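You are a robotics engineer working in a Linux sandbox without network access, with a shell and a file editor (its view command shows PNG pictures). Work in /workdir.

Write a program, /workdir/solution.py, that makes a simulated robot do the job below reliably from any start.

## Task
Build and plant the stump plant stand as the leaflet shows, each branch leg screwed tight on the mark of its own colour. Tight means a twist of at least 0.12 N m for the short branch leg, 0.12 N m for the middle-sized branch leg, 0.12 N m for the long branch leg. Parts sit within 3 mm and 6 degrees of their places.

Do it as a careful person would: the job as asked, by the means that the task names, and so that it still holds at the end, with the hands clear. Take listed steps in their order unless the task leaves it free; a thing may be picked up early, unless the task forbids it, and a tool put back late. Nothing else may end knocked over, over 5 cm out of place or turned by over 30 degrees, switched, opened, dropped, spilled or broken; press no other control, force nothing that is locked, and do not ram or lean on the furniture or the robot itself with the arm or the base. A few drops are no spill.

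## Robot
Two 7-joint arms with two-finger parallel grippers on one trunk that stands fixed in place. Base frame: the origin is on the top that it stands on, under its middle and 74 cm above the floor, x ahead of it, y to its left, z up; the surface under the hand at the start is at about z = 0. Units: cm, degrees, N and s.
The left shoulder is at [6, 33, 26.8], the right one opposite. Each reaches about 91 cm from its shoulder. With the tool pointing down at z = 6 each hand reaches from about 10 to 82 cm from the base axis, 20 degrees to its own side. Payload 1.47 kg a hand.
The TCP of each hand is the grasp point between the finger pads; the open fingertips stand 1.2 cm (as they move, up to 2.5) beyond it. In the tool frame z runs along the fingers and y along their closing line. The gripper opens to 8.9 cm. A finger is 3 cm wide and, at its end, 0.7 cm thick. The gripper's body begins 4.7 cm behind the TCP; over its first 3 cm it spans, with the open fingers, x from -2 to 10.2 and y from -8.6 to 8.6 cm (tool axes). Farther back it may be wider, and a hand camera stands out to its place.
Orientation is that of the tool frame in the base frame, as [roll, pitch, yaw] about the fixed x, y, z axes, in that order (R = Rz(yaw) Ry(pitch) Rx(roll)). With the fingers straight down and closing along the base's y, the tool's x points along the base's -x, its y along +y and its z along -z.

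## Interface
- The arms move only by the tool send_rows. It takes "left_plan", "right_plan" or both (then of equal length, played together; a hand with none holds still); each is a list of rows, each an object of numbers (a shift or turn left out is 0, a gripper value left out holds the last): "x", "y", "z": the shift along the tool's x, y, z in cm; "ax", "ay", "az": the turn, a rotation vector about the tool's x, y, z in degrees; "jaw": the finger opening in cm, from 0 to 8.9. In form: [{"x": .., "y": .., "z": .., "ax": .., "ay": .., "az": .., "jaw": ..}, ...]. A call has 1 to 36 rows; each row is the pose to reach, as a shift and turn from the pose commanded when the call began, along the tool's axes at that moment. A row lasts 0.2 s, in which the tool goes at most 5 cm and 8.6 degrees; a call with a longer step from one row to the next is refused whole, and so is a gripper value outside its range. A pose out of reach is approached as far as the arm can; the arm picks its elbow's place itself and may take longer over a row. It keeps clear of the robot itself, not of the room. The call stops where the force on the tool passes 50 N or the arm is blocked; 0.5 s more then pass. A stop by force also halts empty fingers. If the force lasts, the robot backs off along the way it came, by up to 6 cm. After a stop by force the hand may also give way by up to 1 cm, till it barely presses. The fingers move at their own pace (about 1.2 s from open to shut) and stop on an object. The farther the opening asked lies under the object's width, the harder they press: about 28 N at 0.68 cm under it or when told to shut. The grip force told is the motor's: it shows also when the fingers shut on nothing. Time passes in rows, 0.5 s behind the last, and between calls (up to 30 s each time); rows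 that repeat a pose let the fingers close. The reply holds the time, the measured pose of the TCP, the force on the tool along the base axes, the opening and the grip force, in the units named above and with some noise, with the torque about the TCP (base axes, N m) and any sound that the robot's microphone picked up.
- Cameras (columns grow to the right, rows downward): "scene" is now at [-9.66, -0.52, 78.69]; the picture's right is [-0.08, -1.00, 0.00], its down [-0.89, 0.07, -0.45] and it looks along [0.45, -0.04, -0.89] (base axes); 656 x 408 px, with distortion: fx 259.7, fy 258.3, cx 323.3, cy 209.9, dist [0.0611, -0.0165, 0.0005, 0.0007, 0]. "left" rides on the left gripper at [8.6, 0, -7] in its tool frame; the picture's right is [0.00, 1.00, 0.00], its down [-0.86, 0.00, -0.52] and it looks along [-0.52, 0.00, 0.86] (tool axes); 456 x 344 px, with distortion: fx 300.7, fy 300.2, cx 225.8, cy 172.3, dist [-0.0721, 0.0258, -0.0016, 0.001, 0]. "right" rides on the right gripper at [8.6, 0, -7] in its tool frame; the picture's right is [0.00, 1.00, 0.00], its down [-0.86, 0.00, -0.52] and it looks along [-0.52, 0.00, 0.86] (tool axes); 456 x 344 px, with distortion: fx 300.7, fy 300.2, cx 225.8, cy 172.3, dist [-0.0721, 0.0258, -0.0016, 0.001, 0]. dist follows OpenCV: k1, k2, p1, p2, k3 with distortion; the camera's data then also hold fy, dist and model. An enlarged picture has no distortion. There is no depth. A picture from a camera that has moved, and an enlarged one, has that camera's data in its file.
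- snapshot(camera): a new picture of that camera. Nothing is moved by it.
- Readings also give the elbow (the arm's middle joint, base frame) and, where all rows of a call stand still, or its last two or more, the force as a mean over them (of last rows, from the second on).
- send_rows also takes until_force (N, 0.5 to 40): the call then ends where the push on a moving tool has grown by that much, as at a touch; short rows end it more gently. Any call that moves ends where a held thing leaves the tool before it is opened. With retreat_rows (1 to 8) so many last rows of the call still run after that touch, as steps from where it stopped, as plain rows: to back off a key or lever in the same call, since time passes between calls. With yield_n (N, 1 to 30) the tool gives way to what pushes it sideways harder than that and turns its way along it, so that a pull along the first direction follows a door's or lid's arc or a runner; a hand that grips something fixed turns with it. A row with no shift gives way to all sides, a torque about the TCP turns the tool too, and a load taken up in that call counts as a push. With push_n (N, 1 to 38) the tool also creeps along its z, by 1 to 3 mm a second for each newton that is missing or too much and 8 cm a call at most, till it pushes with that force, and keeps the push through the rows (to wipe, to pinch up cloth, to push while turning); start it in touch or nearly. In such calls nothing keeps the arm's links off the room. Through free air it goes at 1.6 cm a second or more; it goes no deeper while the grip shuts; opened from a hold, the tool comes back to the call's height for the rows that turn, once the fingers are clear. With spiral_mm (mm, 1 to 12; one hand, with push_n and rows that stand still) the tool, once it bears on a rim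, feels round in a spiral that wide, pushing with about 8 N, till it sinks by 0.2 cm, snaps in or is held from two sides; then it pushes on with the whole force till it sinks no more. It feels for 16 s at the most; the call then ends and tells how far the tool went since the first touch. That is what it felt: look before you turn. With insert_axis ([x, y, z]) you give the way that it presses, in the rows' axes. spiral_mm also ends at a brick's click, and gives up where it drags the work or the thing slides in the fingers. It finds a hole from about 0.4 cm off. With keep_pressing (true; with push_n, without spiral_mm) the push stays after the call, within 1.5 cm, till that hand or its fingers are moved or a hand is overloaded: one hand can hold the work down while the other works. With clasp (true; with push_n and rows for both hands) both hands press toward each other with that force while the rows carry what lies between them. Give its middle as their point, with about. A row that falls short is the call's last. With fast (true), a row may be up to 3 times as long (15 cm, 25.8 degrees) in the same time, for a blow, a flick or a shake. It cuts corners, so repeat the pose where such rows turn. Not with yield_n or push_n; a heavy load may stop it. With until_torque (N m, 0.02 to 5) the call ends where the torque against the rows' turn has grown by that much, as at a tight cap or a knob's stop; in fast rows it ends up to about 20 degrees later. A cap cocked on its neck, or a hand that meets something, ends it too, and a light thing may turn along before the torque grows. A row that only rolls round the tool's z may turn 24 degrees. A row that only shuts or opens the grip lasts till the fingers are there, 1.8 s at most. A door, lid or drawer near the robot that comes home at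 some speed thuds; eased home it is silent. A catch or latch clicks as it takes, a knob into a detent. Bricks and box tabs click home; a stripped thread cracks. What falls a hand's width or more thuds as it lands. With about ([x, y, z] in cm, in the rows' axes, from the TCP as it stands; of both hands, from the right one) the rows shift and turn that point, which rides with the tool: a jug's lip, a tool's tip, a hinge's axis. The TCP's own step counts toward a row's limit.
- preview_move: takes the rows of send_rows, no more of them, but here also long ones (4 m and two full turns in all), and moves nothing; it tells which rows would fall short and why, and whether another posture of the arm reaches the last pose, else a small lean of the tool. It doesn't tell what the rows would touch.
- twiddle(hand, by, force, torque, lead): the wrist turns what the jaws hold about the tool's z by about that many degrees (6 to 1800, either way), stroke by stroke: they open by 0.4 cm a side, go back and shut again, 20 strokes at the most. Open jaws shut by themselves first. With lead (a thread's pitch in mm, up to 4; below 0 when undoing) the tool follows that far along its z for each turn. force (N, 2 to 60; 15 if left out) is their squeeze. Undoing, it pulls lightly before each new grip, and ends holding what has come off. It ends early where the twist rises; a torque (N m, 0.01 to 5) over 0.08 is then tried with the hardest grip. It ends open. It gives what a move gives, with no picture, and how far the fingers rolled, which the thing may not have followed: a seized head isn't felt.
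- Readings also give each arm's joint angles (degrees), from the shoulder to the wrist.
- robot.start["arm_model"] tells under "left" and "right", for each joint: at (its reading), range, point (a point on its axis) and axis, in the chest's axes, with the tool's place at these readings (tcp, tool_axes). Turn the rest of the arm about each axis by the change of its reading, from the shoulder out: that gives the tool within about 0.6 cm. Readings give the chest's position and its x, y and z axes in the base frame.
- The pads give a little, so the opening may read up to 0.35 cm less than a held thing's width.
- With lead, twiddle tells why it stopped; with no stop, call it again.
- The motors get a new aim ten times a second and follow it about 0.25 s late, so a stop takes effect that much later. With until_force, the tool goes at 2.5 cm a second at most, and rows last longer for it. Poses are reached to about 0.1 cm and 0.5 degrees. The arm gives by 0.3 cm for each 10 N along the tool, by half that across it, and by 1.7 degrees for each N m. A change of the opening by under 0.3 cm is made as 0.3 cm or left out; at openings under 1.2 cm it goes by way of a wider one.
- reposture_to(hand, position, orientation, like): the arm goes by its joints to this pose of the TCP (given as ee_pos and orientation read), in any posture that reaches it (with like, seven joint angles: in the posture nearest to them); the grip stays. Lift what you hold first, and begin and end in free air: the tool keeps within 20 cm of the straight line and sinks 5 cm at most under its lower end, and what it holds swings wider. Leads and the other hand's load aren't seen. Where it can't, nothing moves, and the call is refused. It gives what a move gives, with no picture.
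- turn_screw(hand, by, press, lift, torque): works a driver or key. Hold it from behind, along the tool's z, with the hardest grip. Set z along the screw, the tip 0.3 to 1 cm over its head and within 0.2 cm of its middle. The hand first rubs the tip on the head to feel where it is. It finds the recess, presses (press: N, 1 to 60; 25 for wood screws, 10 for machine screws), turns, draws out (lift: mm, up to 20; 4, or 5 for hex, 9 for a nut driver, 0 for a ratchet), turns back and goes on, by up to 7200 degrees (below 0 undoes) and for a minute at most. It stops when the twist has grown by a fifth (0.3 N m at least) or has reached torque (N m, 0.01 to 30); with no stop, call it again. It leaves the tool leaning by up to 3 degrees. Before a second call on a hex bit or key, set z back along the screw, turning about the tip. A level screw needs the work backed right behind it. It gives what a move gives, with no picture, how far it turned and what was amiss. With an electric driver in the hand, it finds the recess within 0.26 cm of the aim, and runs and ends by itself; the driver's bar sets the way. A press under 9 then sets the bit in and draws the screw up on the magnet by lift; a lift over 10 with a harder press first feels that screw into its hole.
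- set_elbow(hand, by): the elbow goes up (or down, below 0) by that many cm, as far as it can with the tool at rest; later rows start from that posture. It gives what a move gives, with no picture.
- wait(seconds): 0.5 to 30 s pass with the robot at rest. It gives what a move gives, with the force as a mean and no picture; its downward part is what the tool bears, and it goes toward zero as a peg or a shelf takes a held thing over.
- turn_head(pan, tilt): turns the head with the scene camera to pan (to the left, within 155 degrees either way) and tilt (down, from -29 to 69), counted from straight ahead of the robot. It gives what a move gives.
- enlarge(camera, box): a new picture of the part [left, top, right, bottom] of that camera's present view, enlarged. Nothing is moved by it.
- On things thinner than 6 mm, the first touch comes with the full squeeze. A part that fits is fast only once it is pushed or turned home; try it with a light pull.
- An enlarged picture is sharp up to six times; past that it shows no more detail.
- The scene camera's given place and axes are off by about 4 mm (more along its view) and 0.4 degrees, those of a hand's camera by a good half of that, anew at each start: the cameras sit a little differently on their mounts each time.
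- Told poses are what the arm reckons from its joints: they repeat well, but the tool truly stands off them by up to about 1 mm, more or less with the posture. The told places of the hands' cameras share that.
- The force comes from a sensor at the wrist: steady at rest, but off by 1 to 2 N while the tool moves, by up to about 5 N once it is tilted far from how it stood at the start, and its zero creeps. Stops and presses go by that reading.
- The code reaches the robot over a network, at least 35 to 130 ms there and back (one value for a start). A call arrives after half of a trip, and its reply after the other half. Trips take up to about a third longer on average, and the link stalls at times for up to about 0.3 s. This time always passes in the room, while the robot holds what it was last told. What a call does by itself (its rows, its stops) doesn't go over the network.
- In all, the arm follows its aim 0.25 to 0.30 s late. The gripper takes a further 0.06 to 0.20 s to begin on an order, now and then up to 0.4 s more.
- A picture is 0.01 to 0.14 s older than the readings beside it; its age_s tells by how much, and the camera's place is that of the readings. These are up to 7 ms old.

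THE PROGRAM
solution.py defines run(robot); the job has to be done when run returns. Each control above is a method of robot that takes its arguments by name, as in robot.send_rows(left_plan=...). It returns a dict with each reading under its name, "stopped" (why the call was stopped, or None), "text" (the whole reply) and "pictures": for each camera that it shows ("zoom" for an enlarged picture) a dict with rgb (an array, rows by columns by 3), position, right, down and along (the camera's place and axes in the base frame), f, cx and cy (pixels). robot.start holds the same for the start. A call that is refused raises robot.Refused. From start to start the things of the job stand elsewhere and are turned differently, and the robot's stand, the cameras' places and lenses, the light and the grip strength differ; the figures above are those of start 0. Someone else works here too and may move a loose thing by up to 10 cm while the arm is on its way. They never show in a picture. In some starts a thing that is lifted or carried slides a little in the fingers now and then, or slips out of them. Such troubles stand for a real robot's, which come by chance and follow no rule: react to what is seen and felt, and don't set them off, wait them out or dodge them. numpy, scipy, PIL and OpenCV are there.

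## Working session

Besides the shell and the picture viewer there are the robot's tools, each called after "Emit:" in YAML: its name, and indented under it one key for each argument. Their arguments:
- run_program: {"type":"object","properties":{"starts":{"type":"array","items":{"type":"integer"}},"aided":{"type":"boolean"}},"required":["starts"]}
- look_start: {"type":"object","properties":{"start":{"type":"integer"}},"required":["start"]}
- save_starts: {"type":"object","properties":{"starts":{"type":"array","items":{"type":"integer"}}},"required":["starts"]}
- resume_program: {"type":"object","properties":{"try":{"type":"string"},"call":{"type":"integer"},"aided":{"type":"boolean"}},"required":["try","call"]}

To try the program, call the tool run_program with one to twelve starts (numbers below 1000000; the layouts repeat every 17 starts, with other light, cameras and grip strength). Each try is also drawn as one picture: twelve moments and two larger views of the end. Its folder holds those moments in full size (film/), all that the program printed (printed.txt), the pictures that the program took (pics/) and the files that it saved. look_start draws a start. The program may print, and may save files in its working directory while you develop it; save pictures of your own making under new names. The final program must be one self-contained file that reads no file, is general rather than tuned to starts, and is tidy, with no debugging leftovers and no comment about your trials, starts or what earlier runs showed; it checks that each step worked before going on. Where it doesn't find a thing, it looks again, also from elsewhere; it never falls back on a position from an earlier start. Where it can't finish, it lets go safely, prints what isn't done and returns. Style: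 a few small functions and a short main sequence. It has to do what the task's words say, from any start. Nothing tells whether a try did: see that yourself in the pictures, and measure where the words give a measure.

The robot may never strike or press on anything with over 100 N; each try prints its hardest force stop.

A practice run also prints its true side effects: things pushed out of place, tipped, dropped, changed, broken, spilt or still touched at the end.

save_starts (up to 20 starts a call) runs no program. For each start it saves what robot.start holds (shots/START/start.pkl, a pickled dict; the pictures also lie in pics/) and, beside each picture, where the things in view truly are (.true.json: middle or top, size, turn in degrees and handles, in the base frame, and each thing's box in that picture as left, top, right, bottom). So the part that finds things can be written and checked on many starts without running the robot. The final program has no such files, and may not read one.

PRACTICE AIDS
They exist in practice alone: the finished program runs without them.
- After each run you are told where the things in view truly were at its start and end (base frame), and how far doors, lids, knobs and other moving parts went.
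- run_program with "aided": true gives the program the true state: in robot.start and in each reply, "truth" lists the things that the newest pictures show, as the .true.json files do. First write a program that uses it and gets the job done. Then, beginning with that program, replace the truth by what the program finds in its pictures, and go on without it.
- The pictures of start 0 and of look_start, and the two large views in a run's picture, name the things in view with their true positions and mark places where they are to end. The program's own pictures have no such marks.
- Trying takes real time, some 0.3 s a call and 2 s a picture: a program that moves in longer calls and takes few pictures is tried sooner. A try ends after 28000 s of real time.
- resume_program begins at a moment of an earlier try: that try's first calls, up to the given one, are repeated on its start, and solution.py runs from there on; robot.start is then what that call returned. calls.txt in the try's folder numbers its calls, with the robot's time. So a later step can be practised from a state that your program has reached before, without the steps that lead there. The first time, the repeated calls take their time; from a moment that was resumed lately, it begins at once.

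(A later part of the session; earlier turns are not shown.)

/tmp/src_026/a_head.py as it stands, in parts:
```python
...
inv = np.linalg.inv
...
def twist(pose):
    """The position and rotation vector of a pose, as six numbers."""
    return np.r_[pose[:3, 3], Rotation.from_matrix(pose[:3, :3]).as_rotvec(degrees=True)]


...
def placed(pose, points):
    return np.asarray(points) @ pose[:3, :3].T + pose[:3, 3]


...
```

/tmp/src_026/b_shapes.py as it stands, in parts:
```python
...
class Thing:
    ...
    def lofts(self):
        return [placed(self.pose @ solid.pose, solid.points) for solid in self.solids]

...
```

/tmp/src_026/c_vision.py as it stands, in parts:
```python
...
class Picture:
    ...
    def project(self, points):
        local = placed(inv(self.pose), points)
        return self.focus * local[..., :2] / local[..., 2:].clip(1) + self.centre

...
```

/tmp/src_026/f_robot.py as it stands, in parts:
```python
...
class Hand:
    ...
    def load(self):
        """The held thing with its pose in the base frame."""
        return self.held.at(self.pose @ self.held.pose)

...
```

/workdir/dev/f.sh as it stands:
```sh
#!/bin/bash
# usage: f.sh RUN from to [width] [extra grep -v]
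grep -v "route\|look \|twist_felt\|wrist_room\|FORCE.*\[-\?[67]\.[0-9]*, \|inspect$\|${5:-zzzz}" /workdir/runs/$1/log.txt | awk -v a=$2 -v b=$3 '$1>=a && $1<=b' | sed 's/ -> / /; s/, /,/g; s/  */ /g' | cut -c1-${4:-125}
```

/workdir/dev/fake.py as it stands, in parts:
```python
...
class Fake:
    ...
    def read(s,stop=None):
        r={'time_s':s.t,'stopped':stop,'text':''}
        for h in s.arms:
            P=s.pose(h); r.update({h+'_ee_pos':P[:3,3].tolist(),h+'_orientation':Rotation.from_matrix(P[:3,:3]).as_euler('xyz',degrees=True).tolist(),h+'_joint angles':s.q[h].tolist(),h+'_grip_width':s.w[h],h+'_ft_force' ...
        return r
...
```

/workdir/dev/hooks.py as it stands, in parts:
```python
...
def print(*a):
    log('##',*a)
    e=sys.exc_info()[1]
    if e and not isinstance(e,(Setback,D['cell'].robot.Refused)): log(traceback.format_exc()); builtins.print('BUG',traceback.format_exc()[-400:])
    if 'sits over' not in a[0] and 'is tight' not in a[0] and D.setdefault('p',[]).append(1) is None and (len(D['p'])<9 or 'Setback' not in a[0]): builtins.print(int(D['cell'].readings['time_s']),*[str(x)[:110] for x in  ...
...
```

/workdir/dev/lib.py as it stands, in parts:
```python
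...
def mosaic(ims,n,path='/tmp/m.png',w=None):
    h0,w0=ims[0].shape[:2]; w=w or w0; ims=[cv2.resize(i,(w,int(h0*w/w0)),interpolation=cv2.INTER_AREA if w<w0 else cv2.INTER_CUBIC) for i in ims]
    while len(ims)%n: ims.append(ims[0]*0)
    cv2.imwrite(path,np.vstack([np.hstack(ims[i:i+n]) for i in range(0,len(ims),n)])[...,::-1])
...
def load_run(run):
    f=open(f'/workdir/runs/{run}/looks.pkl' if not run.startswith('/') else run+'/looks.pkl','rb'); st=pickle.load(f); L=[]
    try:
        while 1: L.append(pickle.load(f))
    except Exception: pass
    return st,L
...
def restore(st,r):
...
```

```bash
cd /workdir && dev/f.sh 026_start37 280 330 150 "locate_stand\|under\|seat " | head -60; echo ......; dev/f.sh 026_start37 1032 1300 170 "locate_stand\|under\|seat " | head -70
```

```text
 288.5 scrutinise middle leg 0.61 [30,29] L90 err [-0.06,0.05,0.05] lean 90/90 dyaw 89.7
 297.3 close_on seeming [0.32,0.02,-0.24] [1.37,-0.0] err [-0.05,-0.03,0.05] lean 90/90 dyaw 89.7
 298.9 STOP call 170 send_rows stopped in row 3 (right hand): the held thing left the tool; the commanded pose is now the measured one
 298.9 lose middle leg 0.00 [30,29] L90 z7.0 act
 298.9 ## Setback: the middle leg slipped out of the fingers.
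 305.0 admit middle leg 0.71 [31,42] L90 err [0.08,0.29,0.05] lean 90/90 dyaw 89.9
 305.0 survey slice 0.81 [17,1] | slice 0.68 [25,8] | slice 0.77 [26,-7] | strip 0.45 [35,10] | orange pot 0.76 [79,-28] | blue pot 0.84 [46,-7] | yel
 305.0 pick_up middle leg 0.71 [31,42] L90 left cost 14.4 tilt 20 w 3.7
 305.0 NOROUTE left [36.0,-3.0,-5.0,31.0,-2.0,5.0,-56.0] [-123.0,-31.0,67.0,160.0,-113.0,-54.0,-130.0] [30.61,42.38,10.18] [4.0,-0.32] [4.0,4.0,4.0,4.
 305.0 pick_up middle leg 0.71 [31,42] L90 left cost 14.2 tilt 20 w 3.7
 305.0 NOROUTE left [36.0,-3.0,-5.0,31.0,-2.0,5.0,-56.0] [-123.0,-31.0,67.0,160.0,-113.0,-54.0,-130.0] [30.61,42.38,10.18] [4.0,-0.32] [4.0,4.0,4.0,4.
 305.0 pick_up middle leg 0.71 [31,42] L90 left cost 13.5 tilt 20 w 3.7
 305.0 NOROUTE left [36.0,-3.0,-5.0,31.0,-2.0,5.0,-56.0] [-123.0,-31.0,67.0,160.0,-113.0,-54.0,-130.0] [30.61,42.38,10.18] [4.0,-0.32] [4.0,4.0,4.0,4.
 305.0 pick_up middle leg 0.71 [31,42] L90 left cost 14.8 tilt 20 w 3.7
 305.0 NOROUTE left [36.0,-3.0,-5.0,31.0,-2.0,5.0,-56.0] [-123.0,-31.0,67.0,160.0,-113.0,-54.0,-130.0] [30.61,42.38,10.18] [4.0,-0.32] [4.0,4.0,4.0,4.
 305.0 pick_up middle leg 0.71 [31,42] L90 left cost 16.6 tilt 20 w 3.7
 305.0 NOROUTE left [36.0,-3.0,-5.0,31.0,-2.0,5.0,-56.0] [-123.0,-31.0,67.0,160.0,-113.0,-54.0,-130.0] [30.61,42.38,10.18] [4.0,-0.32] [4.0,4.0,4.0,4.
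 305.0 pick_up middle leg 0.71 [31,42] L90 left cost 16.7 tilt 20 w 3.7
 305.0 NOROUTE left [36.0,-3.0,-5.0,31.0,-2.0,5.0,-56.0] [-123.0,-31.0,67.0,160.0,-113.0,-54.0,-130.0] [30.61,42.38,10.18] [4.0,-0.32] [4.0,4.0,4.0,4.
 305.0 pick_up middle leg 0.71 [31,42] L90 left cost 17.1 tilt 20 w 3.7
 305.0 NOROUTE left [36.0,-3.0,-5.0,31.0,-2.0,5.0,-56.0] [-123.0,-31.0,67.0,160.0,-113.0,-54.0,-130.0] [30.61,42.38,10.18] [4.0,-0.32] [4.0,4.0,4.0,4.
 305.0 pick_up middle leg 0.71 [31,42] L90 left cost 16.5 tilt 20 w 3.7
 305.0 NOROUTE left [36.0,-3.0,-5.0,31.0,-2.0,5.0,-56.0] [-123.0,-31.0,67.0,160.0,-113.0,-54.0,-130.0] [30.61,42.38,10.18] [4.0,-0.32] [4.0,4.0,4.0,4.
 305.0 pick_up middle leg 0.71 [31,42] L90 left cost 16.7 tilt 20 w 3.7
 305.0 NOROUTE left [36.0,-3.0,-5.0,31.0,-2.0,5.0,-56.0] [-123.0,-31.0,67.0,160.0,-113.0,-54.0,-130.0] [30.61,42.38,10.18] [4.0,-0.32] [4.0,4.0,4.0,4.
 305.0 pick_up middle leg 0.71 [31,42] L90 left cost 17.2 tilt 20 w 3.7
 305.0 NOROUTE left [36.0,-3.0,-5.0,31.0,-2.0,5.0,-56.0] [-123.0,-31.0,67.0,160.0,-113.0,-54.0,-130.0] [30.61,42.38,10.18] [4.0,-0.32] [4.0,4.0,4.0,4.
 305.0 pick_up middle leg 0.71 [31,42] L90 left cost 17.6 tilt -0 w 3.7
 305.0 NOROUTE left [36.0,-3.0,-5.0,31.0,-2.0,5.0,-56.0] [-21.0,-29.0,0.0,168.0,-0.0,42.0,140.0] [30.64,42.37,9.8] [4.0,-1.23] [4.0,4.0,4.0,4.0,4.0,4.
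 305.0 pick_up middle leg 0.71 [31,42] L90 left cost 16.4 tilt 20 w 3.7
 305.0 NOROUTE left [36.0,-3.0,-5.0,31.0,-2.0,5.0,-56.0] [-123.0,-31.0,67.0,160.0,-113.0,-54.0,-130.0] [30.61,42.38,10.18] [4.0,-0.32] [4.0,4.0,4.0,4.
 305.0 ## Setback: the middle leg keeps getting away.
 305.0 survey slice 0.79 [17,1] | slice 0.68 [25,8] | slice 0.77 [26,-7] | strip 0.45 [35,10] | orange pot 0.74 [79,-28] | blue pot 0.84 [46,-7] | yel
 305.0 pick_up middle leg 0.71 [31,42] L90 left cost 15.8 tilt 20 w 3.7
 305.0 NOROUTE left [36.0,-3.0,-5.0,31.0,-2.0,5.0,-56.0] [-123.0,-31.0,67.0,160.0,-113.0,-54.0,-130.0] [30.62,42.38,10.18] [4.0,-0.36] [4.0,4.0,4.0,4.
 305.0 pick_up middle leg 0.71 [31,42] L90 left cost 14.7 tilt 20 w 3.7
 305.0 NOROUTE left [36.0,-3.0,-5.0,31.0,-2.0,5.0,-56.0] [-123.0,-31.0,67.0,160.0,-113.0,-54.0,-130.0] [30.62,42.38,10.18] [4.0,-0.36] [4.0,4.0,4.0,4.
 305.0 pick_up middle leg 0.71 [31,42] L90 left cost 14.7 tilt 20 w 3.7
 305.0 NOROUTE left [36.0,-3.0,-5.0,31.0,-2.0,5.0,-56.0] [-123.0,-31.0,67.0,160.0,-113.0,-54.0,-130.0] [30.62,42.38,10.18] [4.0,-0.36] [4.0,4.0,4.0,4.
 305.0 pick_up middle leg 0.71 [31,42] L90 left cost 15.1 tilt 20 w 3.7
 305.0 NOROUTE left [36.0,-3.0,-5.0,31.0,-2.0,5.0,-56.0] [-123.0,-31.0,67.0,160.0,-113.0,-54.0,-130.0] [30.62,42.38,10.18] [4.0,-0.36] [4.0,4.0,4.0,4.
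 305.0 pick_up middle leg 0.71 [31,42] L90 left cost 17.0 tilt 20 w 3.7
 305.0 NOROUTE left [36.0,-3.0,-5.0,31.0,-2.0,5.0,-56.0] [-123.0,-31.0,67.0,160.0,-113.0,-54.0,-130.0] [30.62,42.38,10.18] [4.0,-0.36] [4.0,4.0,4.0,4.
 305.0 pick_up middle leg 0.71 [31,42] L90 left cost 17.0 tilt 20 w 3.7
 305.0 NOROUTE left [36.0,-3.0,-5.0,31.0,-2.0,5.0,-56.0] [-123.0,-31.0,67.0,160.0,-113.0,-54.0,-130.0] [30.62,42.38,10.18] [4.0,-0.36] [4.0,4.0,4.0,4.
 305.0 pick_up middle leg 0.71 [31,42] L90 left cost 16.2 tilt 20 w 3.7
 305.0 NOROUTE left [36.0,-3.0,-5.0,31.0,-2.0,5.0,-56.0] [-123.0,-31.0,67.0,160.0,-113.0,-54.0,-130.0] [30.62,42.38,10.18] [4.0,-0.36] [4.0,4.0,4.0,4.
 305.0 pick_up middle leg 0.71 [31,42] L90 left cost 17.1 tilt 20 w 3.7
 305.0 NOROUTE left [36.0,-3.0,-5.0,31.0,-2.0,5.0,-56.0] [-123.0,-31.0,67.0,160.0,-113.0,-54.0,-130.0] [30.62,42.38,10.18] [4.0,-0.36] [4.0,4.0,4.0,4.
 305.0 pick_up middle leg 0.71 [31,42] L90 left cost 17.2 tilt 20 w 3.7
 305.0 NOROUTE left [36.0,-3.0,-5.0,31.0,-2.0,5.0,-56.0] [-123.0,-31.0,67.0,160.0,-113.0,-54.0,-130.0] [30.62,42.38,10.18] [4.0,-0.36] [4.0,4.0,4.0,4.
 305.0 pick_up middle leg 0.71 [31,42] L90 left cost 16.1 tilt 20 w 3.7
 305.0 NOROUTE left [36.0,-3.0,-5.0,31.0,-2.0,5.0,-56.0] [-123.0,-31.0,67.0,160.0,-113.0,-54.0,-130.0] [30.62,42.38,10.18] [4.0,-0.36] [4.0,4.0,4.0,4.
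 305.0 pick_up middle leg 0.71 [31,42] L90 left cost 16.6 tilt 20 w 3.7
 305.0 NOROUTE left [36.0,-3.0,-5.0,31.0,-2.0,5.0,-56.0] [-123.0,-31.0,67.0,160.0,-113.0,-54.0,-130.0] [30.62,42.38,10.18] [4.0,-0.36] [4.0,4.0,4.0,4.
 305.0 pick_up middle leg 0.71 [31,42] L90 left cost 16.6 tilt 20 w 3.7
 305.0 NOROUTE left [36.0,-3.0,-5.0,31.0,-2.0,5.0,-56.0] [-123.0,-31.0,67.0,160.0,-113.0,-54.0,-130.0] [30.62,42.38,10.18] [4.0,-0.36] [4.0,4.0,4.0,4.
 305.0 ## Setback: the middle leg keeps getting away.
 305.0 survey slice 0.80 [17,1] | slice 0.68 [25,8] | slice 0.77 [26,-7] | strip 0.45 [35,10] | orange pot 0.82 [79,-28] | blue pot 0.84 [46,-7] | yel
 305.0 shove middle leg 0.72 [31,42] L90
......
1032.3 release blue pot 0.60 [39,-18] z12.8 tilt -0
1032.3 ## The blue pot sits over the yellow mark.
1032.3 pick_up yellow pot 0.65 [-8,-28] right cost 4.2 tilt 20 w 6.2
1037.9 REFUSED reposture_to it found no way there; nothing moved
1039.3 swing right True 1 [88.0,-17.0,2.0,93.0,1.0,53.0,-17.0] [86.0,-17.0,4.0,93.0,2.0,53.0,-17.0]
1039.3 REFUSED reposture_to it found no way there; nothing moved
1041.2 swing right True 0 [99.0,-16.0,2.0,86.0,1.0,51.0,-13.0] [96.0,-16.0,4.0,86.0,2.0,51.0,-14.0]
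1041.2 REFUSED reposture_to it found no way there; nothing moved
1042.3 swing right False 0 [112.0,-15.0,0.0,78.0,0.0,49.0,-9.0] [97.0,-16.0,5.0,84.0,4.0,50.0,-14.0]
1042.3 swing right False 1 [112.0,-15.0,0.0,78.0,0.0,49.0,-9.0] [97.0,-16.0,5.0,84.0,4.0,50.0,-14.0]
1042.3 swing right False 2 [112.0,-15.0,0.0,78.0,0.0,49.0,-9.0] [97.0,-16.0,5.0,84.0,4.0,50.0,-14.0]
1049.8 scrutinise yellow pot 0.02 [-6,-29] err [-84.79,-10.31,-0.05] lean 0/0
1049.8 lose yellow pot 0.02 [-6,-29] examine
1049.8 admit saucer 0.67 [30,-61] err [-9.01,-34.3,-9.6] lean 0/0
1071.6 propped yellow pot 0.00 [34,49] => yellow pot 0.01 [33,48] L31
1071.6 scrutinise yellow pot 0.00 [34,49] err [-44.6,66.95,-0.05] lean 0/0
1071.6 lose yellow pot 0.00 [34,49] examine
1071.6 pick_up yellow pot 0.84 [78,-18] right cost 5.2 tilt 20 w 6.2
1091.6 scrutinise yellow pot 0.82 [81,-21] err [-0.13,0.11,-0.05] lean 0/0
1091.6 pick_up yellow pot 0.82 [81,-21] right cost 5.6 tilt 20 w 6.2
1098.8 scrutinise yellow pot 0.79 [81,-21] err [-0.05,0.08,-0.05] lean 0/0
1106.7 ## Setback: the fingers did not get down to the yellow pot.
1113.1 survey strip 0.81 [35,10] | rosette 0.41 [60,-22] | barrel 0.63 [73,-35] | column 0.58 [56,-10] | saucer 0.67 [30,-61] | yellow pot 0.79 [81,-21] missing []
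1126.4 lose saucer 0.67 [30,-61] review
1137.7 pick_up yellow pot 0.79 [81,-21] right cost 6.0 tilt 20 w 6.2
1150.0 scrutinise yellow pot 0.95 [81,-21] err [0.01,0.1,-0.05] lean 0/0
1157.0 ## Setback: the fingers did not get down to the yellow pot.
1162.5 survey strip 0.81 [35,10] | rosette 0.41 [60,-22] | barrel 0.63 [73,-35] | column 0.58 [56,-10] | yellow pot 0.95 [81,-21] missing []
1192.6 shove yellow pot 0.95 [81,-21]
1192.6 ## Setback: no hand can get at the yellow pot.
1200.7 survey strip 0.81 [35,10] | rosette 0.41 [60,-22] | barrel 0.63 [73,-35] | column 0.58 [56,-10] | yellow pot 0.95 [81,-21] missing []
1222.5 admit yellow pot 0.63 [-8,-26] L76 err [-89.35,-4.99,0.0] lean 76/0 dyaw 86.2
1238.7 peer missing []
1238.7 pick_up yellow pot 0.95 [81,-21] right cost 6.9 tilt -20 w 6.2
1248.4 scrutinise yellow pot 0.82 [82,-21] err [0.0,0.11,-0.05] lean 0/0
1248.4 lose yellow pot 0.44 [-8,-26] L76 examine
1253.7 ## Setback: the fingers did not get down to the yellow pot.
1259.1 survey strip 0.81 [35,10] | rosette 0.41 [60,-22] | barrel 0.63 [73,-35] | column 0.58 [56,-10] | yellow pot 0.82 [82,-21] missing []
1292.7 peer missing []
1298.5 peer missing []
1298.5 shove yellow pot 0.82 [82,-21]
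1298.5 ## Setback: no hand can get at the yellow pot.
```

```bash
cd /workdir && ls runs/026_start37 | head -20; awk '$0 ~ /109[0-9]\.|110[0-9]\./' runs/026_start37/calls.txt | cut -c1-330 | head -14; cat dev/at.py | head -30
```

```text
calls.txt
film
film.png
log.txt
looks.pkl
pics
printed.txt
solution.py
662 1091.6 s reposture_to
663 1091.7 s enlarge
664 1098.8 s reposture_to
665 1098.9 s enlarge
666 1104.6 s send_rows
667 1105.5 s send_rows
668 1106.7 s send_rows
669 1108.7 s send_rows
exec(open('/workdir/dev/lib.py').read())
# at.py mode RUN:time ... ; shows the last look at or before each time
ims=[]; cache={}
for a in sys.argv[2:]:
    run,t=a.split(':')
    if run not in cache: cache={run:load_run(run if '_' in run or '/' in run else sorted(glob.glob('/workdir/runs/*_start'+run))[-1].split('/')[-1])}
    st,L=cache[run]; r=[r for r in L if r['readings']['time_s']<=float(t)+.06][-1]
    c,P,d=restore(st,r); th=c.scene.things()+[h.held.at(h.pose@h.held.pose) for h in c.hands if h.held]
    th=[t for t in th if placed(inv(P.pose),t.middle())[2]>3]
    for m in sys.argv[1]:
        im={'r':lambda:d['rgb'].copy(),'o':lambda:overlay(P,th,d['rgb']),'p':lambda:paint(P)}[m](); im=cv2.resize(im,(456,344),interpolation=cv2.INTER_AREA) if len(sys.argv)>3 else im
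        cv2.putText(im,'%s k%d %s'%(a,r['k'],r['by']),(3,12),0,.45,(255,255,0)); ims.append(im)
mosaic(ims,min(len(ims),3))
```

```bash
cd /workdir && cat dev/lib.py | head -60; python3 dev/at.py r 026_start37:1098.9 026_start37:1150 026_start37:1113.1
```

```text
import pickle,sys,time,glob,os
for _n in sorted(glob.glob('/workdir/src/*.py')): exec(compile(open(_n).read(),_n,'exec'))
np.set_printoptions(suppress=True,linewidth=160)
_s=open('/workdir/dev/train0.py').read(); exec(_s[_s.index('NAMES='):_s.index('if __name__')])
def mosaic(ims,n,path='/tmp/m.png',w=None):
    h0,w0=ims[0].shape[:2]; w=w or w0; ims=[cv2.resize(i,(w,int(h0*w/w0)),interpolation=cv2.INTER_AREA if w<w0 else cv2.INTER_CUBIC) for i in ims]
    while len(ims)%n: ims.append(ims[0]*0)
    cv2.imwrite(path,np.vstack([np.hstack(ims[i:i+n]) for i in range(0,len(ims),n)])[...,::-1])
def overlay(P,things,rgb=None):
    im=(P.rgb if rgb is None else rgb).astype(np.uint8).copy(); im[P.open==0]//=2
    if things:
        b,c=draw(things,P); e=cv2.morphologyEx(b,cv2.MORPH_GRADIENT,np.ones((2,2)))>0; im[e]=(im[e]+np.array([255,0,255]))//2
    return im
def prep(st,p,r,ref=None,mount=np.eye(4)):
    P=Picture(p,mount)
    for side in('left','right'): P.hide(Arm(st,side).balls(np.array([r[side+'_joint angles']]),8.9)[0]+(0,0,0,1))
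    P.hide(POLE_BALLS)
    for so in SHAPES['post']: P.open[P.area(Thing('post',np.eye(4),[so]).points())]=0
    if ref is None:
        g=np.mgrid[10:46:1,-25:26:1].reshape(2,-1).T; px=P.project(np.c_[g,0*g[:,0]]); ok=P.read(P.open,px)>0; px=px[ok].astype(int); ref=np.median(P.rgb[px[:,1],px[:,0]],0)
    P.sort_colours(ref); return P,ref
PAL={'table':(90,130,100),'grey':(255,255,255),'wood':(230,180,110),'bark':(100,60,30),'black':(0,0,0),'yellow':(255,255,0),'red':(255,0,0),'blue':(0,80,255),'purple':(170,60,220),'teal':(0,200,200),'green':(0,230,0)}
def paint(P):
    im=sum(P.odds[k][...,None]*np.array(v) for k,v in PAL.items()); return (im+(1-sum(P.odds.values()))[...,None]*np.array([255,0,255])).astype(np.uint8)
def load_run(run):
    f=open(f'/workdir/runs/{run}/looks.pkl' if not run.startswith('/') else run+'/looks.pkl','rb'); st=pickle.load(f); L=[]
    try:
        while 1: L.append(pickle.load(f))
    except Exception: pass
    return st,L
class Stub:
    class Refused(Exception): pass
def restore(st,r):
    R=Stub(); R.start=st; c=Cell(R); c.readings.update(r['readings']); s=c.scene
    s.furniture=[Thing(k,p) for k,p in r['furniture']]; s.table,s.half=r['table']
    for k,p,t in r['loose']: s.loose.append(Thing(k,p)); s.loose[-1].trust=t
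    if r['stump'] is not None: s.stump=Thing('stump',r['stump'])
    s.mounted={a:Thing(*b) for a,b in r['mounted'].items()}
    for h,x in zip(c.hands,r['held']):
        h.held=x and Thing(*x); h.parked=h.pose[2,3]>90
        if h.side==r['camera']: h.mount=r['mount']
    if r['ref'] is not None: c.table_colours[r['camera']]=r['ref']
    d=dict(r['data'],rgb=cv2.imdecode(r['data']['rgb'],1))
    return c,c.develop(r['camera'],d,r['mount']),d
```

View /tmp/m.png

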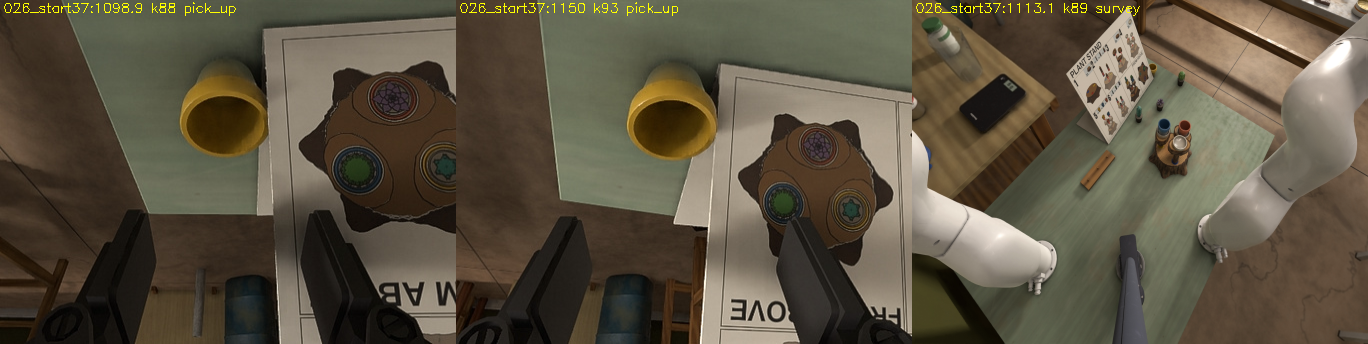

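```bash
cd /workdir && cat > /tmp/t30.py <<'E'
exec(open('/workdir/dev/lib.py').read())
st,L=load_run('026_start37'); ims=[]
for k in (88,93,89):
    r=L[k]; c,P,d=restore(st,r); lf=c.scene.furniture[1]
    im=d['rgb'].copy()
    for pts in lf.lofts():
        for a,b in ((0,-1),):
            for s in range(pts.shape[1]):
                for (p,q) in ((pts[0,s],pts[-1,s]),(pts[0,s],pts[0,s-1])):
                    l=np.linspace(p[:3],q[:3],60); l=l[placed(inv(P.pose),l)[:,2]>1]
                    for u in P.project(l).astype(int): cv2.circle(im,tuple(u.tolist()),1 if k!=89 else 2,(255,0,255),-1)
    ims.append(cv2.resize(im,(456,344)))
    print(twist(lf.pose),[t for t in r['readings']['truth'] if 'leaf' in t['name']])
mosaic(ims,3)
E
python3 /tmp/t30.py; grep -n "leaflet" src/b_shapes.py; sed -n 1,153p src/b_shapes.py | sed -n 60,153p
```

```text
[ 61.81530323   5.44860725   0.           0.           0.         -47.59207529] []
[ 61.81530323   5.44860725   0.           0.           0.         -47.59207529] []
[ 61.81530323   5.44860725   0.           0.           0.         -47.59207529] []
63:    'leaflet': [Solid([(0, (21, 0.1), 'grey'), (30.5, (21, 0.1), None)], (0, -9.65), square=True, roll=-30),
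STRIP += [Solid([(1.21, 0.27, 'plank'), (2.1, 0.27, 'plank'), (2.1, 0, None)], (x, 0)) for x in (-6, 0, 6)]

SHAPES = {
    'leaflet': [Solid([(0, (21, 0.1), 'grey'), (30.5, (21, 0.1), None)], (0, -9.65), square=True, roll=-30),
                Solid([(0, (21, 9.5), 'rough'), (0.3, (21, 9.5), 'rough'), (0.3, 0, None)], square=True)],
    'wall': [Solid([(0, (20, 150), 'room'), (150, (20, 150), None)], (-20, 0), square=True)],
    'bench': [Solid([(0, (150, 40), 'room'), (16, (150, 40), 'room'), (16, (150, 25), 'room'), (40, (150, 25), None)],
                    (0, 40), square=True)],
    'post': [Solid([(0, 5.4, 'room'), (5.5, 5.4, 'room'), (9, 4.2, None)]),
             Solid([(8, (9.8, 2.8), 'room'), (12, (9.8, 2.8), None)], (-2.3, 0), square=True)],
    'stump': STUMP,
    'strip': STRIP,
    'slice': [Solid([(0, 0, 'wood'), (0, (3.95, 2.65), 'bark'), (0, (4.2, 2.9), 'bark'), (2, (4.2, 2.9), 'bark'),
                     (2, (3.95, 2.65), 'wood'), (2, 1.85, 'wood'), (1.6, 1.85, 'wood'), (1.6, 0, None)])],
    'saucer': [Solid([(0, 0, 'grey'), (0, 1.7, 'grey'), (0.5, 1.7, 'grey'), (0.5, 2.62, 'grey'),
                      (1.6, 2.62, 'grey'), (1.6, 2.35, 'grey'), (0.55, 2.35, 'grey'), (0.55, 0, None)])],
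    'orange pot': pot_shape('red'),
    'blue pot': pot_shape('blue'),
    'yellow pot': pot_shape('yellow'),
    'rosette': plant_shape('purple', [(3.1, 0.7), (4.3, 1.6), (5.8, 0.6), (5.8, 0)]),
    'barrel cactus': plant_shape('green', [(3.1, 1.0), (3.9, 1.55), (4.7, 1.7), (5.5, 1.5), (6.2, 0.8), (6.4, 0)]),
    'column cactus': plant_shape('teal', [(3.1, 1.15), (7.1, 1.15), (7.7, 0.8), (8, 0)]),
    'long leg': leg_shape(8.25, 'blue'),
    'middle leg': leg_shape(5.65, 'yellow'),
    'short leg': leg_shape(3.05, 'red'),
}


class Thing:
    """A part or a piece of furniture, with the pose of the middle of its foot."""

    def __init__(self, kind, pose, solids=None):
        self.kind, self.pose, self.solids = kind, pose, list(solids or SHAPES[kind])
        self.height, self.face = self.solids[0].points[..., 2].max(), self.solids[0].points[-1, 0, 2]
        self.trust, self.error, self.setbacks = 0, np.inf, 0

    def at(self, pose):
        return Thing(self.kind, pose, self.solids)

    def lofts(self):
        return [placed(self.pose @ solid.pose, solid.points) for solid in self.solids]

    def points(self):
        return np.vstack(self.lofts()).reshape(-1, 3)

    def middle(self):
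        return placed(self.pose, (0, 0, self.height / 2))

    def bottom(self):
        return self.points()[:, 2].min()

    def floor(self):
        """The height at which something would stand on or in it."""
        return self.pose[2, 3] + self.face

    def beside(self, spots):
        """How far spots are to the side of that floor."""
        return self.solids[0].distance(placed(inv(self.pose), spots) * (1, 1, 0) + (0, 0, self.face))

    def radius(self):
        return norm(self.points() - self.middle(), axis=1).max()

    def shell(self):
        """Points on its surface, as a set of balls."""
        return np.pad(self.points()[::3], ((0, 0), (0, 1)))

    def turned(self, turn):
        """A copy that is turned about its middle."""
        return self.at(frame(self.middle(), turn) @ frame(-self.middle()) @ self.pose)

    def follow(self, seen):
        """Take over a newly seen pose, unless it only confirms one that was seen better."""
        if seen.error < 1.4 * self.error or norm(seen.middle() - self.middle()) > 1.5 * seen.error:
            self.pose, self.trust, self.error = seen.pose, seen.trust, seen.error

    def join(self, other):
        for solid in map(copy.copy, other.solids):
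            solid.pose = inv(self.pose) @ other.pose @ solid.pose
            self.solids.append(solid)


def gaps(balls, things):
    """For each set of balls (x, y, z, radius), its least distance from the things, counted up to 4 cm."""
    flat = balls.reshape(-1, 4)
    gap = np.full(len(flat), 4.0)
    for thing in things:
        points = thing.points()
        reach = flat[:, 3:] + 4
        near = np.flatnonzero(((flat[:, :3] > points.min(0) - reach) & (flat[:, :3] < points.max(0) + reach)).all(1))
        for solid in thing.solids if len(near) else ():
            distance = solid.distance(placed(inv(thing.pose @ solid.pose), flat[near, :3]))
            gap[near] = np.minimum(gap[near], distance - flat[near, 3])
    return gap.reshape(balls.shape[:-1]).min(-1)
```

View /tmp/m.png

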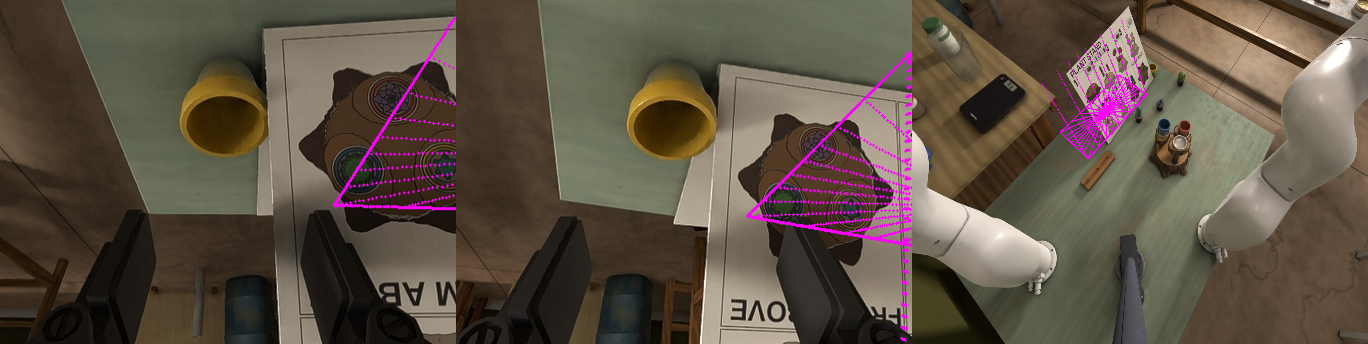

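```bash
cd /workdir && cat > /tmp/t31.py <<'E'
exec(open('/workdir/dev/lib.py').read())
rows=[]
for d in sorted(glob.glob('/workdir/runs/02[016]_start*')):
    f=open(d+'/looks.pkl','rb'); st=pickle.load(f); L=[pickle.load(f) for _ in range(5)]
    r=L[-1]; n=int(d.split('start')[1])
    T,half=r['table']; lf=[p for k,p in r['furniture'] if k=='leaflet'][0]
    tr=[t for t in st.get('truth') or [] if 'leaf' in t['name']]
    rows.append((n%17,n,d[-11:-8],twist(lf)[[0,1,5]].round(1),twist(inv(T)@lf)[[0,1,5]].round(1),twist(T)[[0,1,5]].round(1),half.round(1),[(t['centre'],t['yaw']) for t in tr]))
for r in sorted(rows,key=lambda r:r[:2]): print(*r)
E
python3 /tmp/t31.py
```

```text
0 17 020 [ 53.5   6.7 -44.5] [17.4 30.2  0.3] [ 19.9  -2.5 -44.8] [60.7 41.5] [([52.5, 6.3, 13.3], -43.0)]
0 17 021 [ 53.6   6.6 -44.3] [17.5 30.1  0.3] [ 19.9  -2.5 -44.6] [60.8 41.6] [([52.5, 6.3, 13.3], -43.0)]
0 34 026 [ 53.3   6.6 -44.6] [17.5 29.9  0.4] [ 19.8  -2.3 -44.9] [60.8 41.5] [([52.5, 6.3, 13.3], -43.0)]
1 18 020 [ 61.    5.6 -45.5] [19.  30.4 -0.5] [ 26.1  -2.5 -45. ] [60.2 41. ] []
1 18 021 [ 61.    5.6 -45.5] [18.9 30.4 -0.6] [ 26.2  -2.6 -44.9] [60.3 40.9] []
1 35 026 [ 61.6   5.6 -45.8] [18.9 30.8 -0.9] [ 26.5  -2.8 -44.9] [60.6 41.1] []
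2 19 020 [ 54.3   0.2 -45.7] [16.9 31.1 -1.2] [ 20.4 -10.1 -44.5] [61.4 41.9] []
2 19 021 [ 54.3   0.3 -45.7] [17.  31.1 -1.3] [ 20.4 -10.1 -44.4] [61.4 41.8] []
2 36 026 [ 53.1   0.3 -44.6] [17.1 30.7  0.6] [ 19.2  -9.2 -45.2] [60.3 41.2] []
3 20 020 [ 61.8   5.2 -47.3] [19.5 30.6 -2.1] [ 26.4  -2.5 -45.2] [60.1 41. ] []
3 37 026 [ 61.8   5.4 -47.6] [19.3 30.4 -2.4] [ 26.6  -2.2 -45.2] [60.5 41.2] []
4 21 020 [41.3 33.3 -1.9] [15.7 31.4 -2. ] [25.7  1.9  0.2] [60.5 41. ] []
4 38 026 [42.  33.6 -2. ] [15.8 31.6 -1.8] [26.   2.1 -0.2] [60.8 41.3] []
5 22 020 [ 61.2  -7.2 -89.9] [16.2 29.9  0.3] [ 31.3   9.1 -90.2] [59.2 40.5] [([61.6, -6.8, 13.3], -90.0)]
5 22 021 [ 61.2  -7.2 -89.9] [16.2 30.   0.5] [ 31.3   9.1 -90.3] [59.1 40.5] [([61.6, -6.8, 13.3], -90.0)]
5 39 026 [ 62.6  -6.4 -89.9] [16.3 30.1 -0. ] [ 32.4   9.9 -89.9] [60.7 41.4] [([61.6, -6.8, 13.3], -90.0)]
6 23 020 [ 60.8 -33.5 -91.9] [18.7 28.9 -1.9] [ 32.  -14.7 -90. ] [60.2 41.8] []
6 40 026 [ 61.4 -33.8 -91.8] [18.3 29.5 -1.9] [ 31.9 -15.6 -89.9] [60.2 41.3] []
7 24 020 [ 53.1   7.1 -45.8] [17.1 30.5 -0.8] [ 19.5  -2.3 -45. ] [60.2 41. ] []
7 41 026 [ 53.7   7.3 -45.8] [17.3 30.8 -0.9] [ 19.7  -2.3 -44.9] [60.5 41.1] []
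8 25 020 [  38.   -32.7 -179.8] [15.6 31.2  0.9] [ 53.9  -1.6 179.3] [60.  40.6] []
8 25 021 [  38.   -32.6 -179.8] [15.6 31.1  0.8] [ 53.9  -1.7 179.4] [59.9 40.5] []
9 26 020 [ 66.9   1.2 -42.9] [26.6 30.2  1.8] [ 26.7  -1.5 -44.8] [60.4 41.3] []
9 43 026 [ 66.2   0.3 -42.9] [26.8 29.9  1.9] [ 26.1  -2.  -44.8] [60.3 41.4] []
10 27 020 [47.3 32.5  0. ] [21.2 31.1  0.5] [25.8  1.6 -0.4] [59.8 41.1] []
10 27 021 [47.3 32.5  0. ] [21.3 31.2  0.5] [25.8  1.5 -0.5] [59.8 41.2] []
11 28 021 [ 58.7 -20.1 -90.5] [19.1 31.5 -0.3] [ 27.3  -0.9 -90.2] [60.8 41.2] [([58.0, -19.5, 13.3], -90.0)]
12 29 021 [43.4 33.  -0.8] [18.4 31.8 -0.1] [24.6  1.4 -0.7] [59.9 40.9] []
12 46 026 [44.3 33.6 -1.6] [18.2 32.5 -0.1] [25.3  1.6 -1.5] [61.4 41.2] []
13 30 021 [42.8 32.2  0.5] [17.4 30.4  0.5] [25.4  1.8 -0.1] [59.8 40.7] []
13 47 026 [43.6 32.  -0.5] [17.3 30.7 -0.2] [26.2  1.4 -0.3] [61.  41.4] []
14 31 021 [ 57.8   7.2 -43.3] [14.5 29.5  1.8] [ 26.7  -3.3 -45. ] [60.  41.1] []
14 48 026 [ 57.9   8.1 -43.9] [14.8 29.9  0.9] [ 26.3  -2.7 -44.9] [60.3 40.9] []
15 32 020 [ 62.9 -34.6 -90.3] [19.  30.6 -0.3] [ 32.3 -15.6 -90. ] [60.4 41. ] [([62.4, -34.4, 13.3], -90.0)]
15 32 021 [ 62.9 -34.6 -90.3] [19.1 30.6 -0.3] [ 32.3 -15.5 -90. ] [60.3 41. ] [([62.4, -34.4, 13.3], -90.0)]
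16 33 021 [ 53.   -0.3 -46.6] [16.8 29.8 -1.4] [ 20.   -9.3 -45.3] [60.9 41.3] []
```

```bash
cd /workdir && cat > /tmp/t32.py <<'E'
exec(open('/workdir/dev/lib.py').read())
ims=[]
for run in ('026_start37','026_start34','026_start43','026_start39'):
    f=open('/workdir/runs/'+run+'/looks.pkl','rb'); st=pickle.load(f); L=[pickle.load(f) for _ in range(5)]
    r=L[3]; c,P,d=restore(st,r); lf=c.scene.furniture[1]
    im=d['rgb'].copy(); pts=lf.lofts()[0][[0,-1],4::8].reshape(-1,3)
    px=P.project(pts); cv2.polylines(im,[cv2.convexHull(px.astype(np.int32))],True,(255,0,255),1)
    m=px.mean(0).astype(int); x0=np.clip(m[0]-300,0,im.shape[1]-600); y0=np.clip(m[1]-260,0,im.shape[0]-520)
    ims.append(im[y0:y0+520,x0:x0+600])
mosaic(ims,2)
E
python3 /tmp/t32.py
```

```text
(no output)
```

View /tmp/m.png

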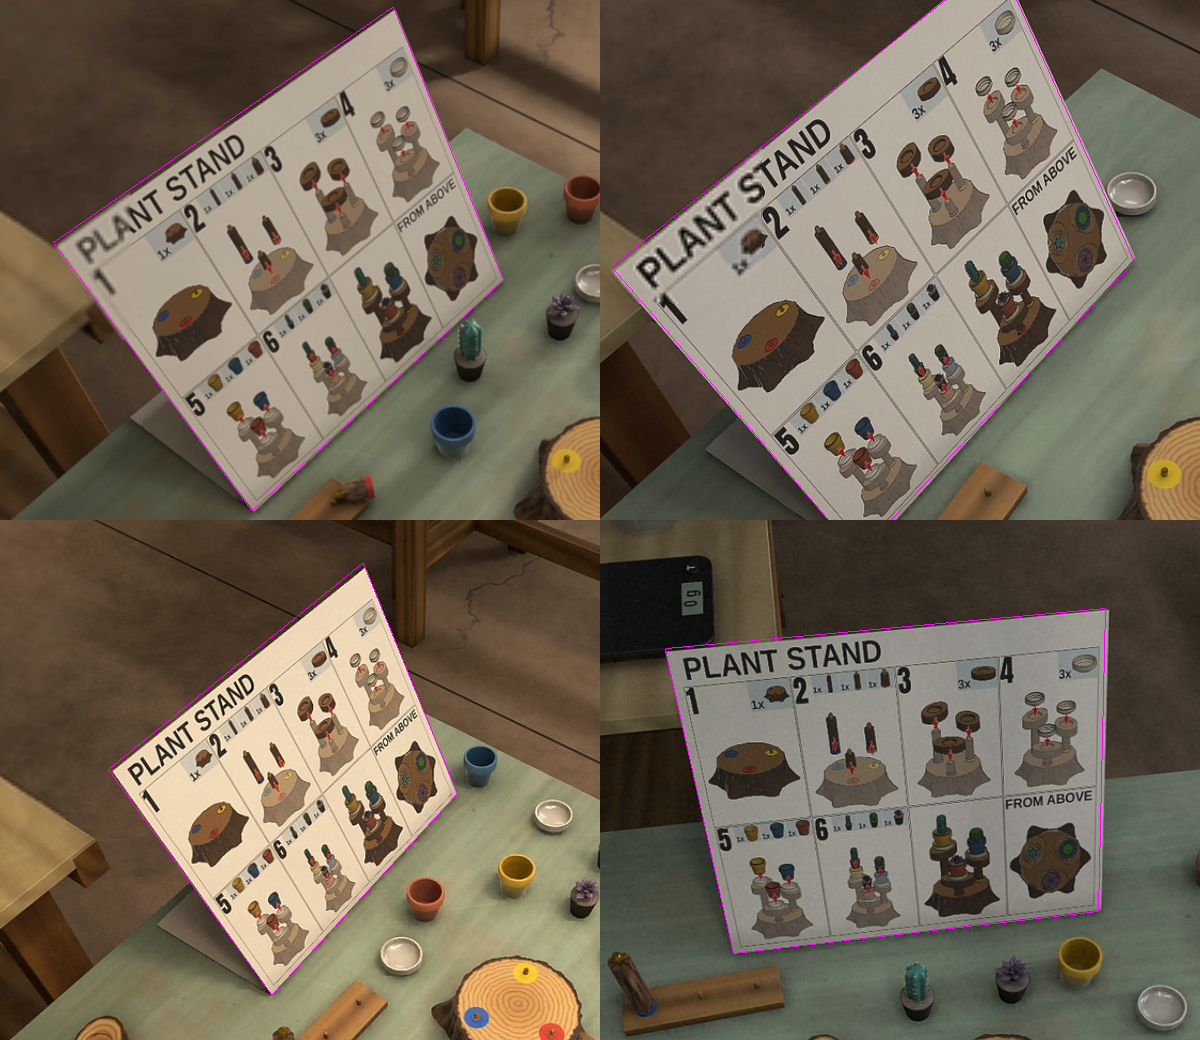

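```bash
cd /workdir && cat > /tmp/t33.py <<'E'
exec(open('/workdir/dev/lib.py').read())
ims=[]
st,L=load_run(sys.argv[1])
for r in [r for r in L if r['camera']=='scene'][3:][:6]:
    c,P,d=restore(st,r); lf=c.scene.furniture[1]
    im=d['rgb'].copy(); pts=lf.lofts()[0][[0,-1],4::8].reshape(-1,3)
    px=P.project(pts); cv2.polylines(im,[cv2.convexHull(px.astype(np.int32))],True,(255,0,255),1)
    m=px.mean(0).astype(int); x0=np.clip(m[0]-300,0,im.shape[1]-600); y0=np.clip(m[1]-260,0,im.shape[0]-520)
    im=im[y0:y0+520,x0:x0+600].copy(); cv2.putText(im,'%.0f'%r['readings']['time_s'],(5,30),0,1,(255,255,0),2); ims.append(im)
mosaic(ims,3,w=400)
E
python3 /tmp/t33.py 026_start37; cat runs/026_start37/printed.txt | tail -5
```

```text
1157 Setback: the fingers did not get down to the yellow pot.
1192 Setback: no hand can get at the yellow pot.
1253 Setback: the fingers did not get down to the yellow pot.
2333 The stand is built and planted.
real 4602 cpu 664
```

View /tmp/m.png

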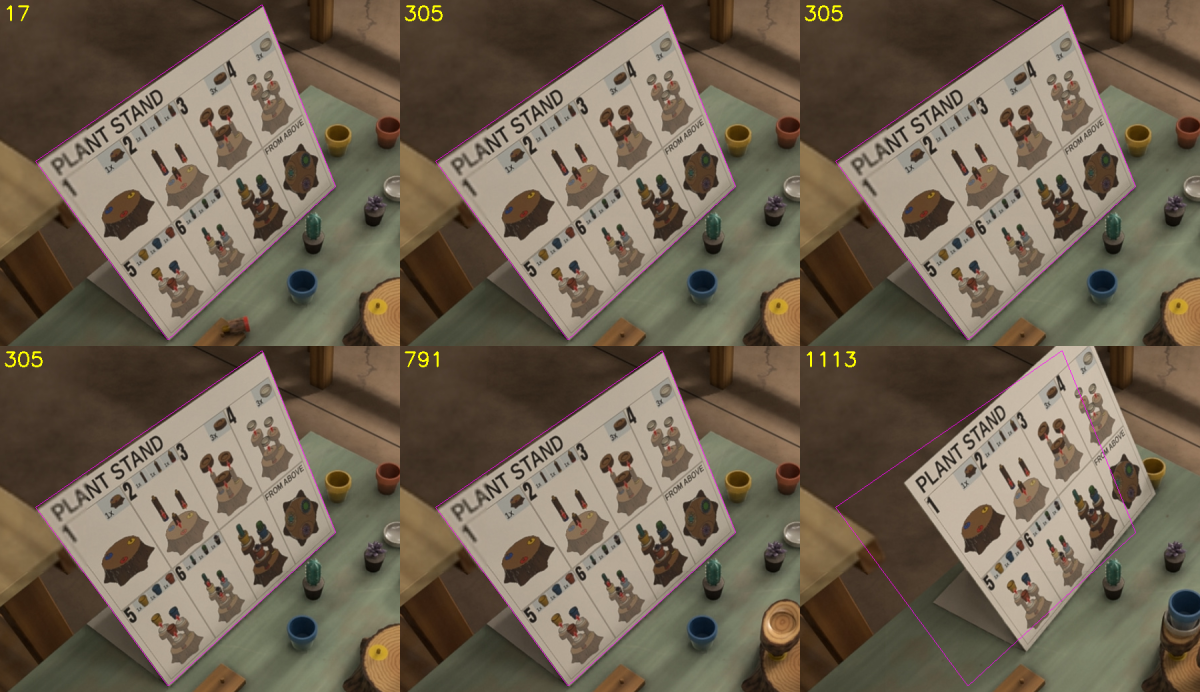

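```bash
cd /workdir && awk '$1>=1000 && $1<=1092' runs/026_start37/log.txt | grep "route\|look\|FORCE\|SOUND\|STOP\|swing\|pick_up" | cut -c1-140; cat > /tmp/t34.py <<'E'
exec(open('/workdir/dev/lib.py').read())
ims=[]
st,L=load_run(sys.argv[1]); a,b=map(float,sys.argv[2:4])
for r in [r for r in L if a<=r['readings']['time_s']<=b]:
    tr=[(t['centre'],t['yaw']) for t in r['readings'].get('truth') or [] if 'leaf' in t['name'] or 'yellow th' in t['name']]
    print(r['k'],r['camera'],r['readings']['time_s'],r['by'],tr)
E
python3 /tmp/t34.py 026_start37 900 1115
```

```text
1004.0  look 81 right call 618
1013.2   look 82 right call 624
1014.6 pick_up -> w 4.75
1014.6  route right 1 vias [21.0, -26.0, -0.0, 139.0, 0.0, 67.0, -40.0]
1018.4  look 83 right call 628
1032.3  look 84 right call 638
1032.3 pick_up yellow pot 0.65 [-8,-28] right cost 4.2 tilt 20 w 6.2
1032.3  route right 1 vias [156.0, -43.0, 0.0, 170.0, 2.0, 73.0, 5.0]
1039.3  swing right True 1 [88.0, -17.0, 2.0, 93.0, 1.0, 53.0, -17.0] [86.0, -17.0, 4.0, 93.0, 2.0, 53.0, -17.0]
1041.2  swing right True 0 [99.0, -16.0, 2.0, 86.0, 1.0, 51.0, -13.0] [96.0, -16.0, 4.0, 86.0, 2.0, 51.0, -14.0]
1042.3  swing right False 0 [112.0, -15.0, 0.0, 78.0, 0.0, 49.0, -9.0] [97.0, -16.0, 5.0, 84.0, 4.0, 50.0, -14.0]
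1042.3  swing right False 1 [112.0, -15.0, 0.0, 78.0, 0.0, 49.0, -9.0] [97.0, -16.0, 5.0, 84.0, 4.0, 50.0, -14.0]
1042.3  swing right False 2 [112.0, -15.0, 0.0, 78.0, 0.0, 49.0, -9.0] [97.0, -16.0, 5.0, 84.0, 4.0, 50.0, -14.0]
1042.3  route right 1 vias [156.0, -43.0, 0.0, 170.0, 2.0, 73.0, 5.0]
1049.8  look 85 right call 649
1049.8 route right 1 vias [30.0, -3.0, 0.0, 31.0, 0.0, 5.0, 3.0]
1061.1 route left 1 vias [67.0, -28.0, -58.0, 156.0, 120.0, -51.0, 116.0]
1071.6 look 86 left call 659
1071.6 pick_up yellow pot 0.84 [78,-18] right cost 5.2 tilt 20 w 6.2
1071.6  route left 1 vias [30.0, -3.0, 0.0, 31.0, 0.0, 5.0, 113.0]
1087.1  route right 0 vias [6.0, 60.0, 1.0, 48.0, 19.0, 67.0, 104.0]
1091.6  look 87 right call 666
1091.6 pick_up yellow pot 0.82 [81,-21] right cost 5.6 tilt 20 w 6.2
1091.6  route right 0 vias [5.0, 55.0, 1.0, 58.0, 15.0, 52.0, 133.0]
69 right 905.8 mount [([78.3, -18.2, 2.1], 24.0)]
70 right 908.7 pick_up [([78.3, -18.2, 2.1], 24.0)]
71 right 917.4 close_on [([78.3, -18.2, 2.1], 24.0)]
72 right 922.5 mount [([78.3, -18.2, 2.1], 24.0)]
73 right 933.4 mount [([78.3, -18.2, 2.1], 24.0)]
74 right 939.9 pick_up [([78.3, -18.2, 2.1], 24.0)]
75 right 949.9 close_on [([78.3, -18.2, 2.1], 24.0)]
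76 right 956.8 set_down [([78.3, -18.2, 2.1], 24.0)]
77 right 970.7 pick_up [([78.3, -18.2, 2.1], 24.0)]
78 right 981.2 close_on [([78.3, -18.2, 2.1], 24.0)]
79 right 986.2 mount [([78.3, -18.2, 2.1], 24.0)]
80 right 999.6 mount [([78.3, -18.2, 2.1], 24.0)]
81 right 1004.0 pick_up [([78.3, -18.2, 2.1], 24.0)]
82 right 1013.2 close_on [([78.3, -18.2, 2.1], 24.0)]
83 right 1018.4 mount [([78.3, -18.2, 2.1], 24.0)]
84 right 1032.3 mount [([78.3, -18.2, 2.1], 24.0)]
85 right 1049.8 pick_up [([78.3, -18.2, 2.1], 24.0)]
86 left 1071.6 choose [([78.3, -18.2, 2.1], 24.0)]
87 right 1091.6 pick_up [([80.7, -21.4, 2.1], 49.0)]
88 right 1098.8 pick_up [([80.7, -21.4, 2.1], 49.0)]
89 scene 1113.1 survey [([81.4, -21.4, 2.1], 41.0)]
```

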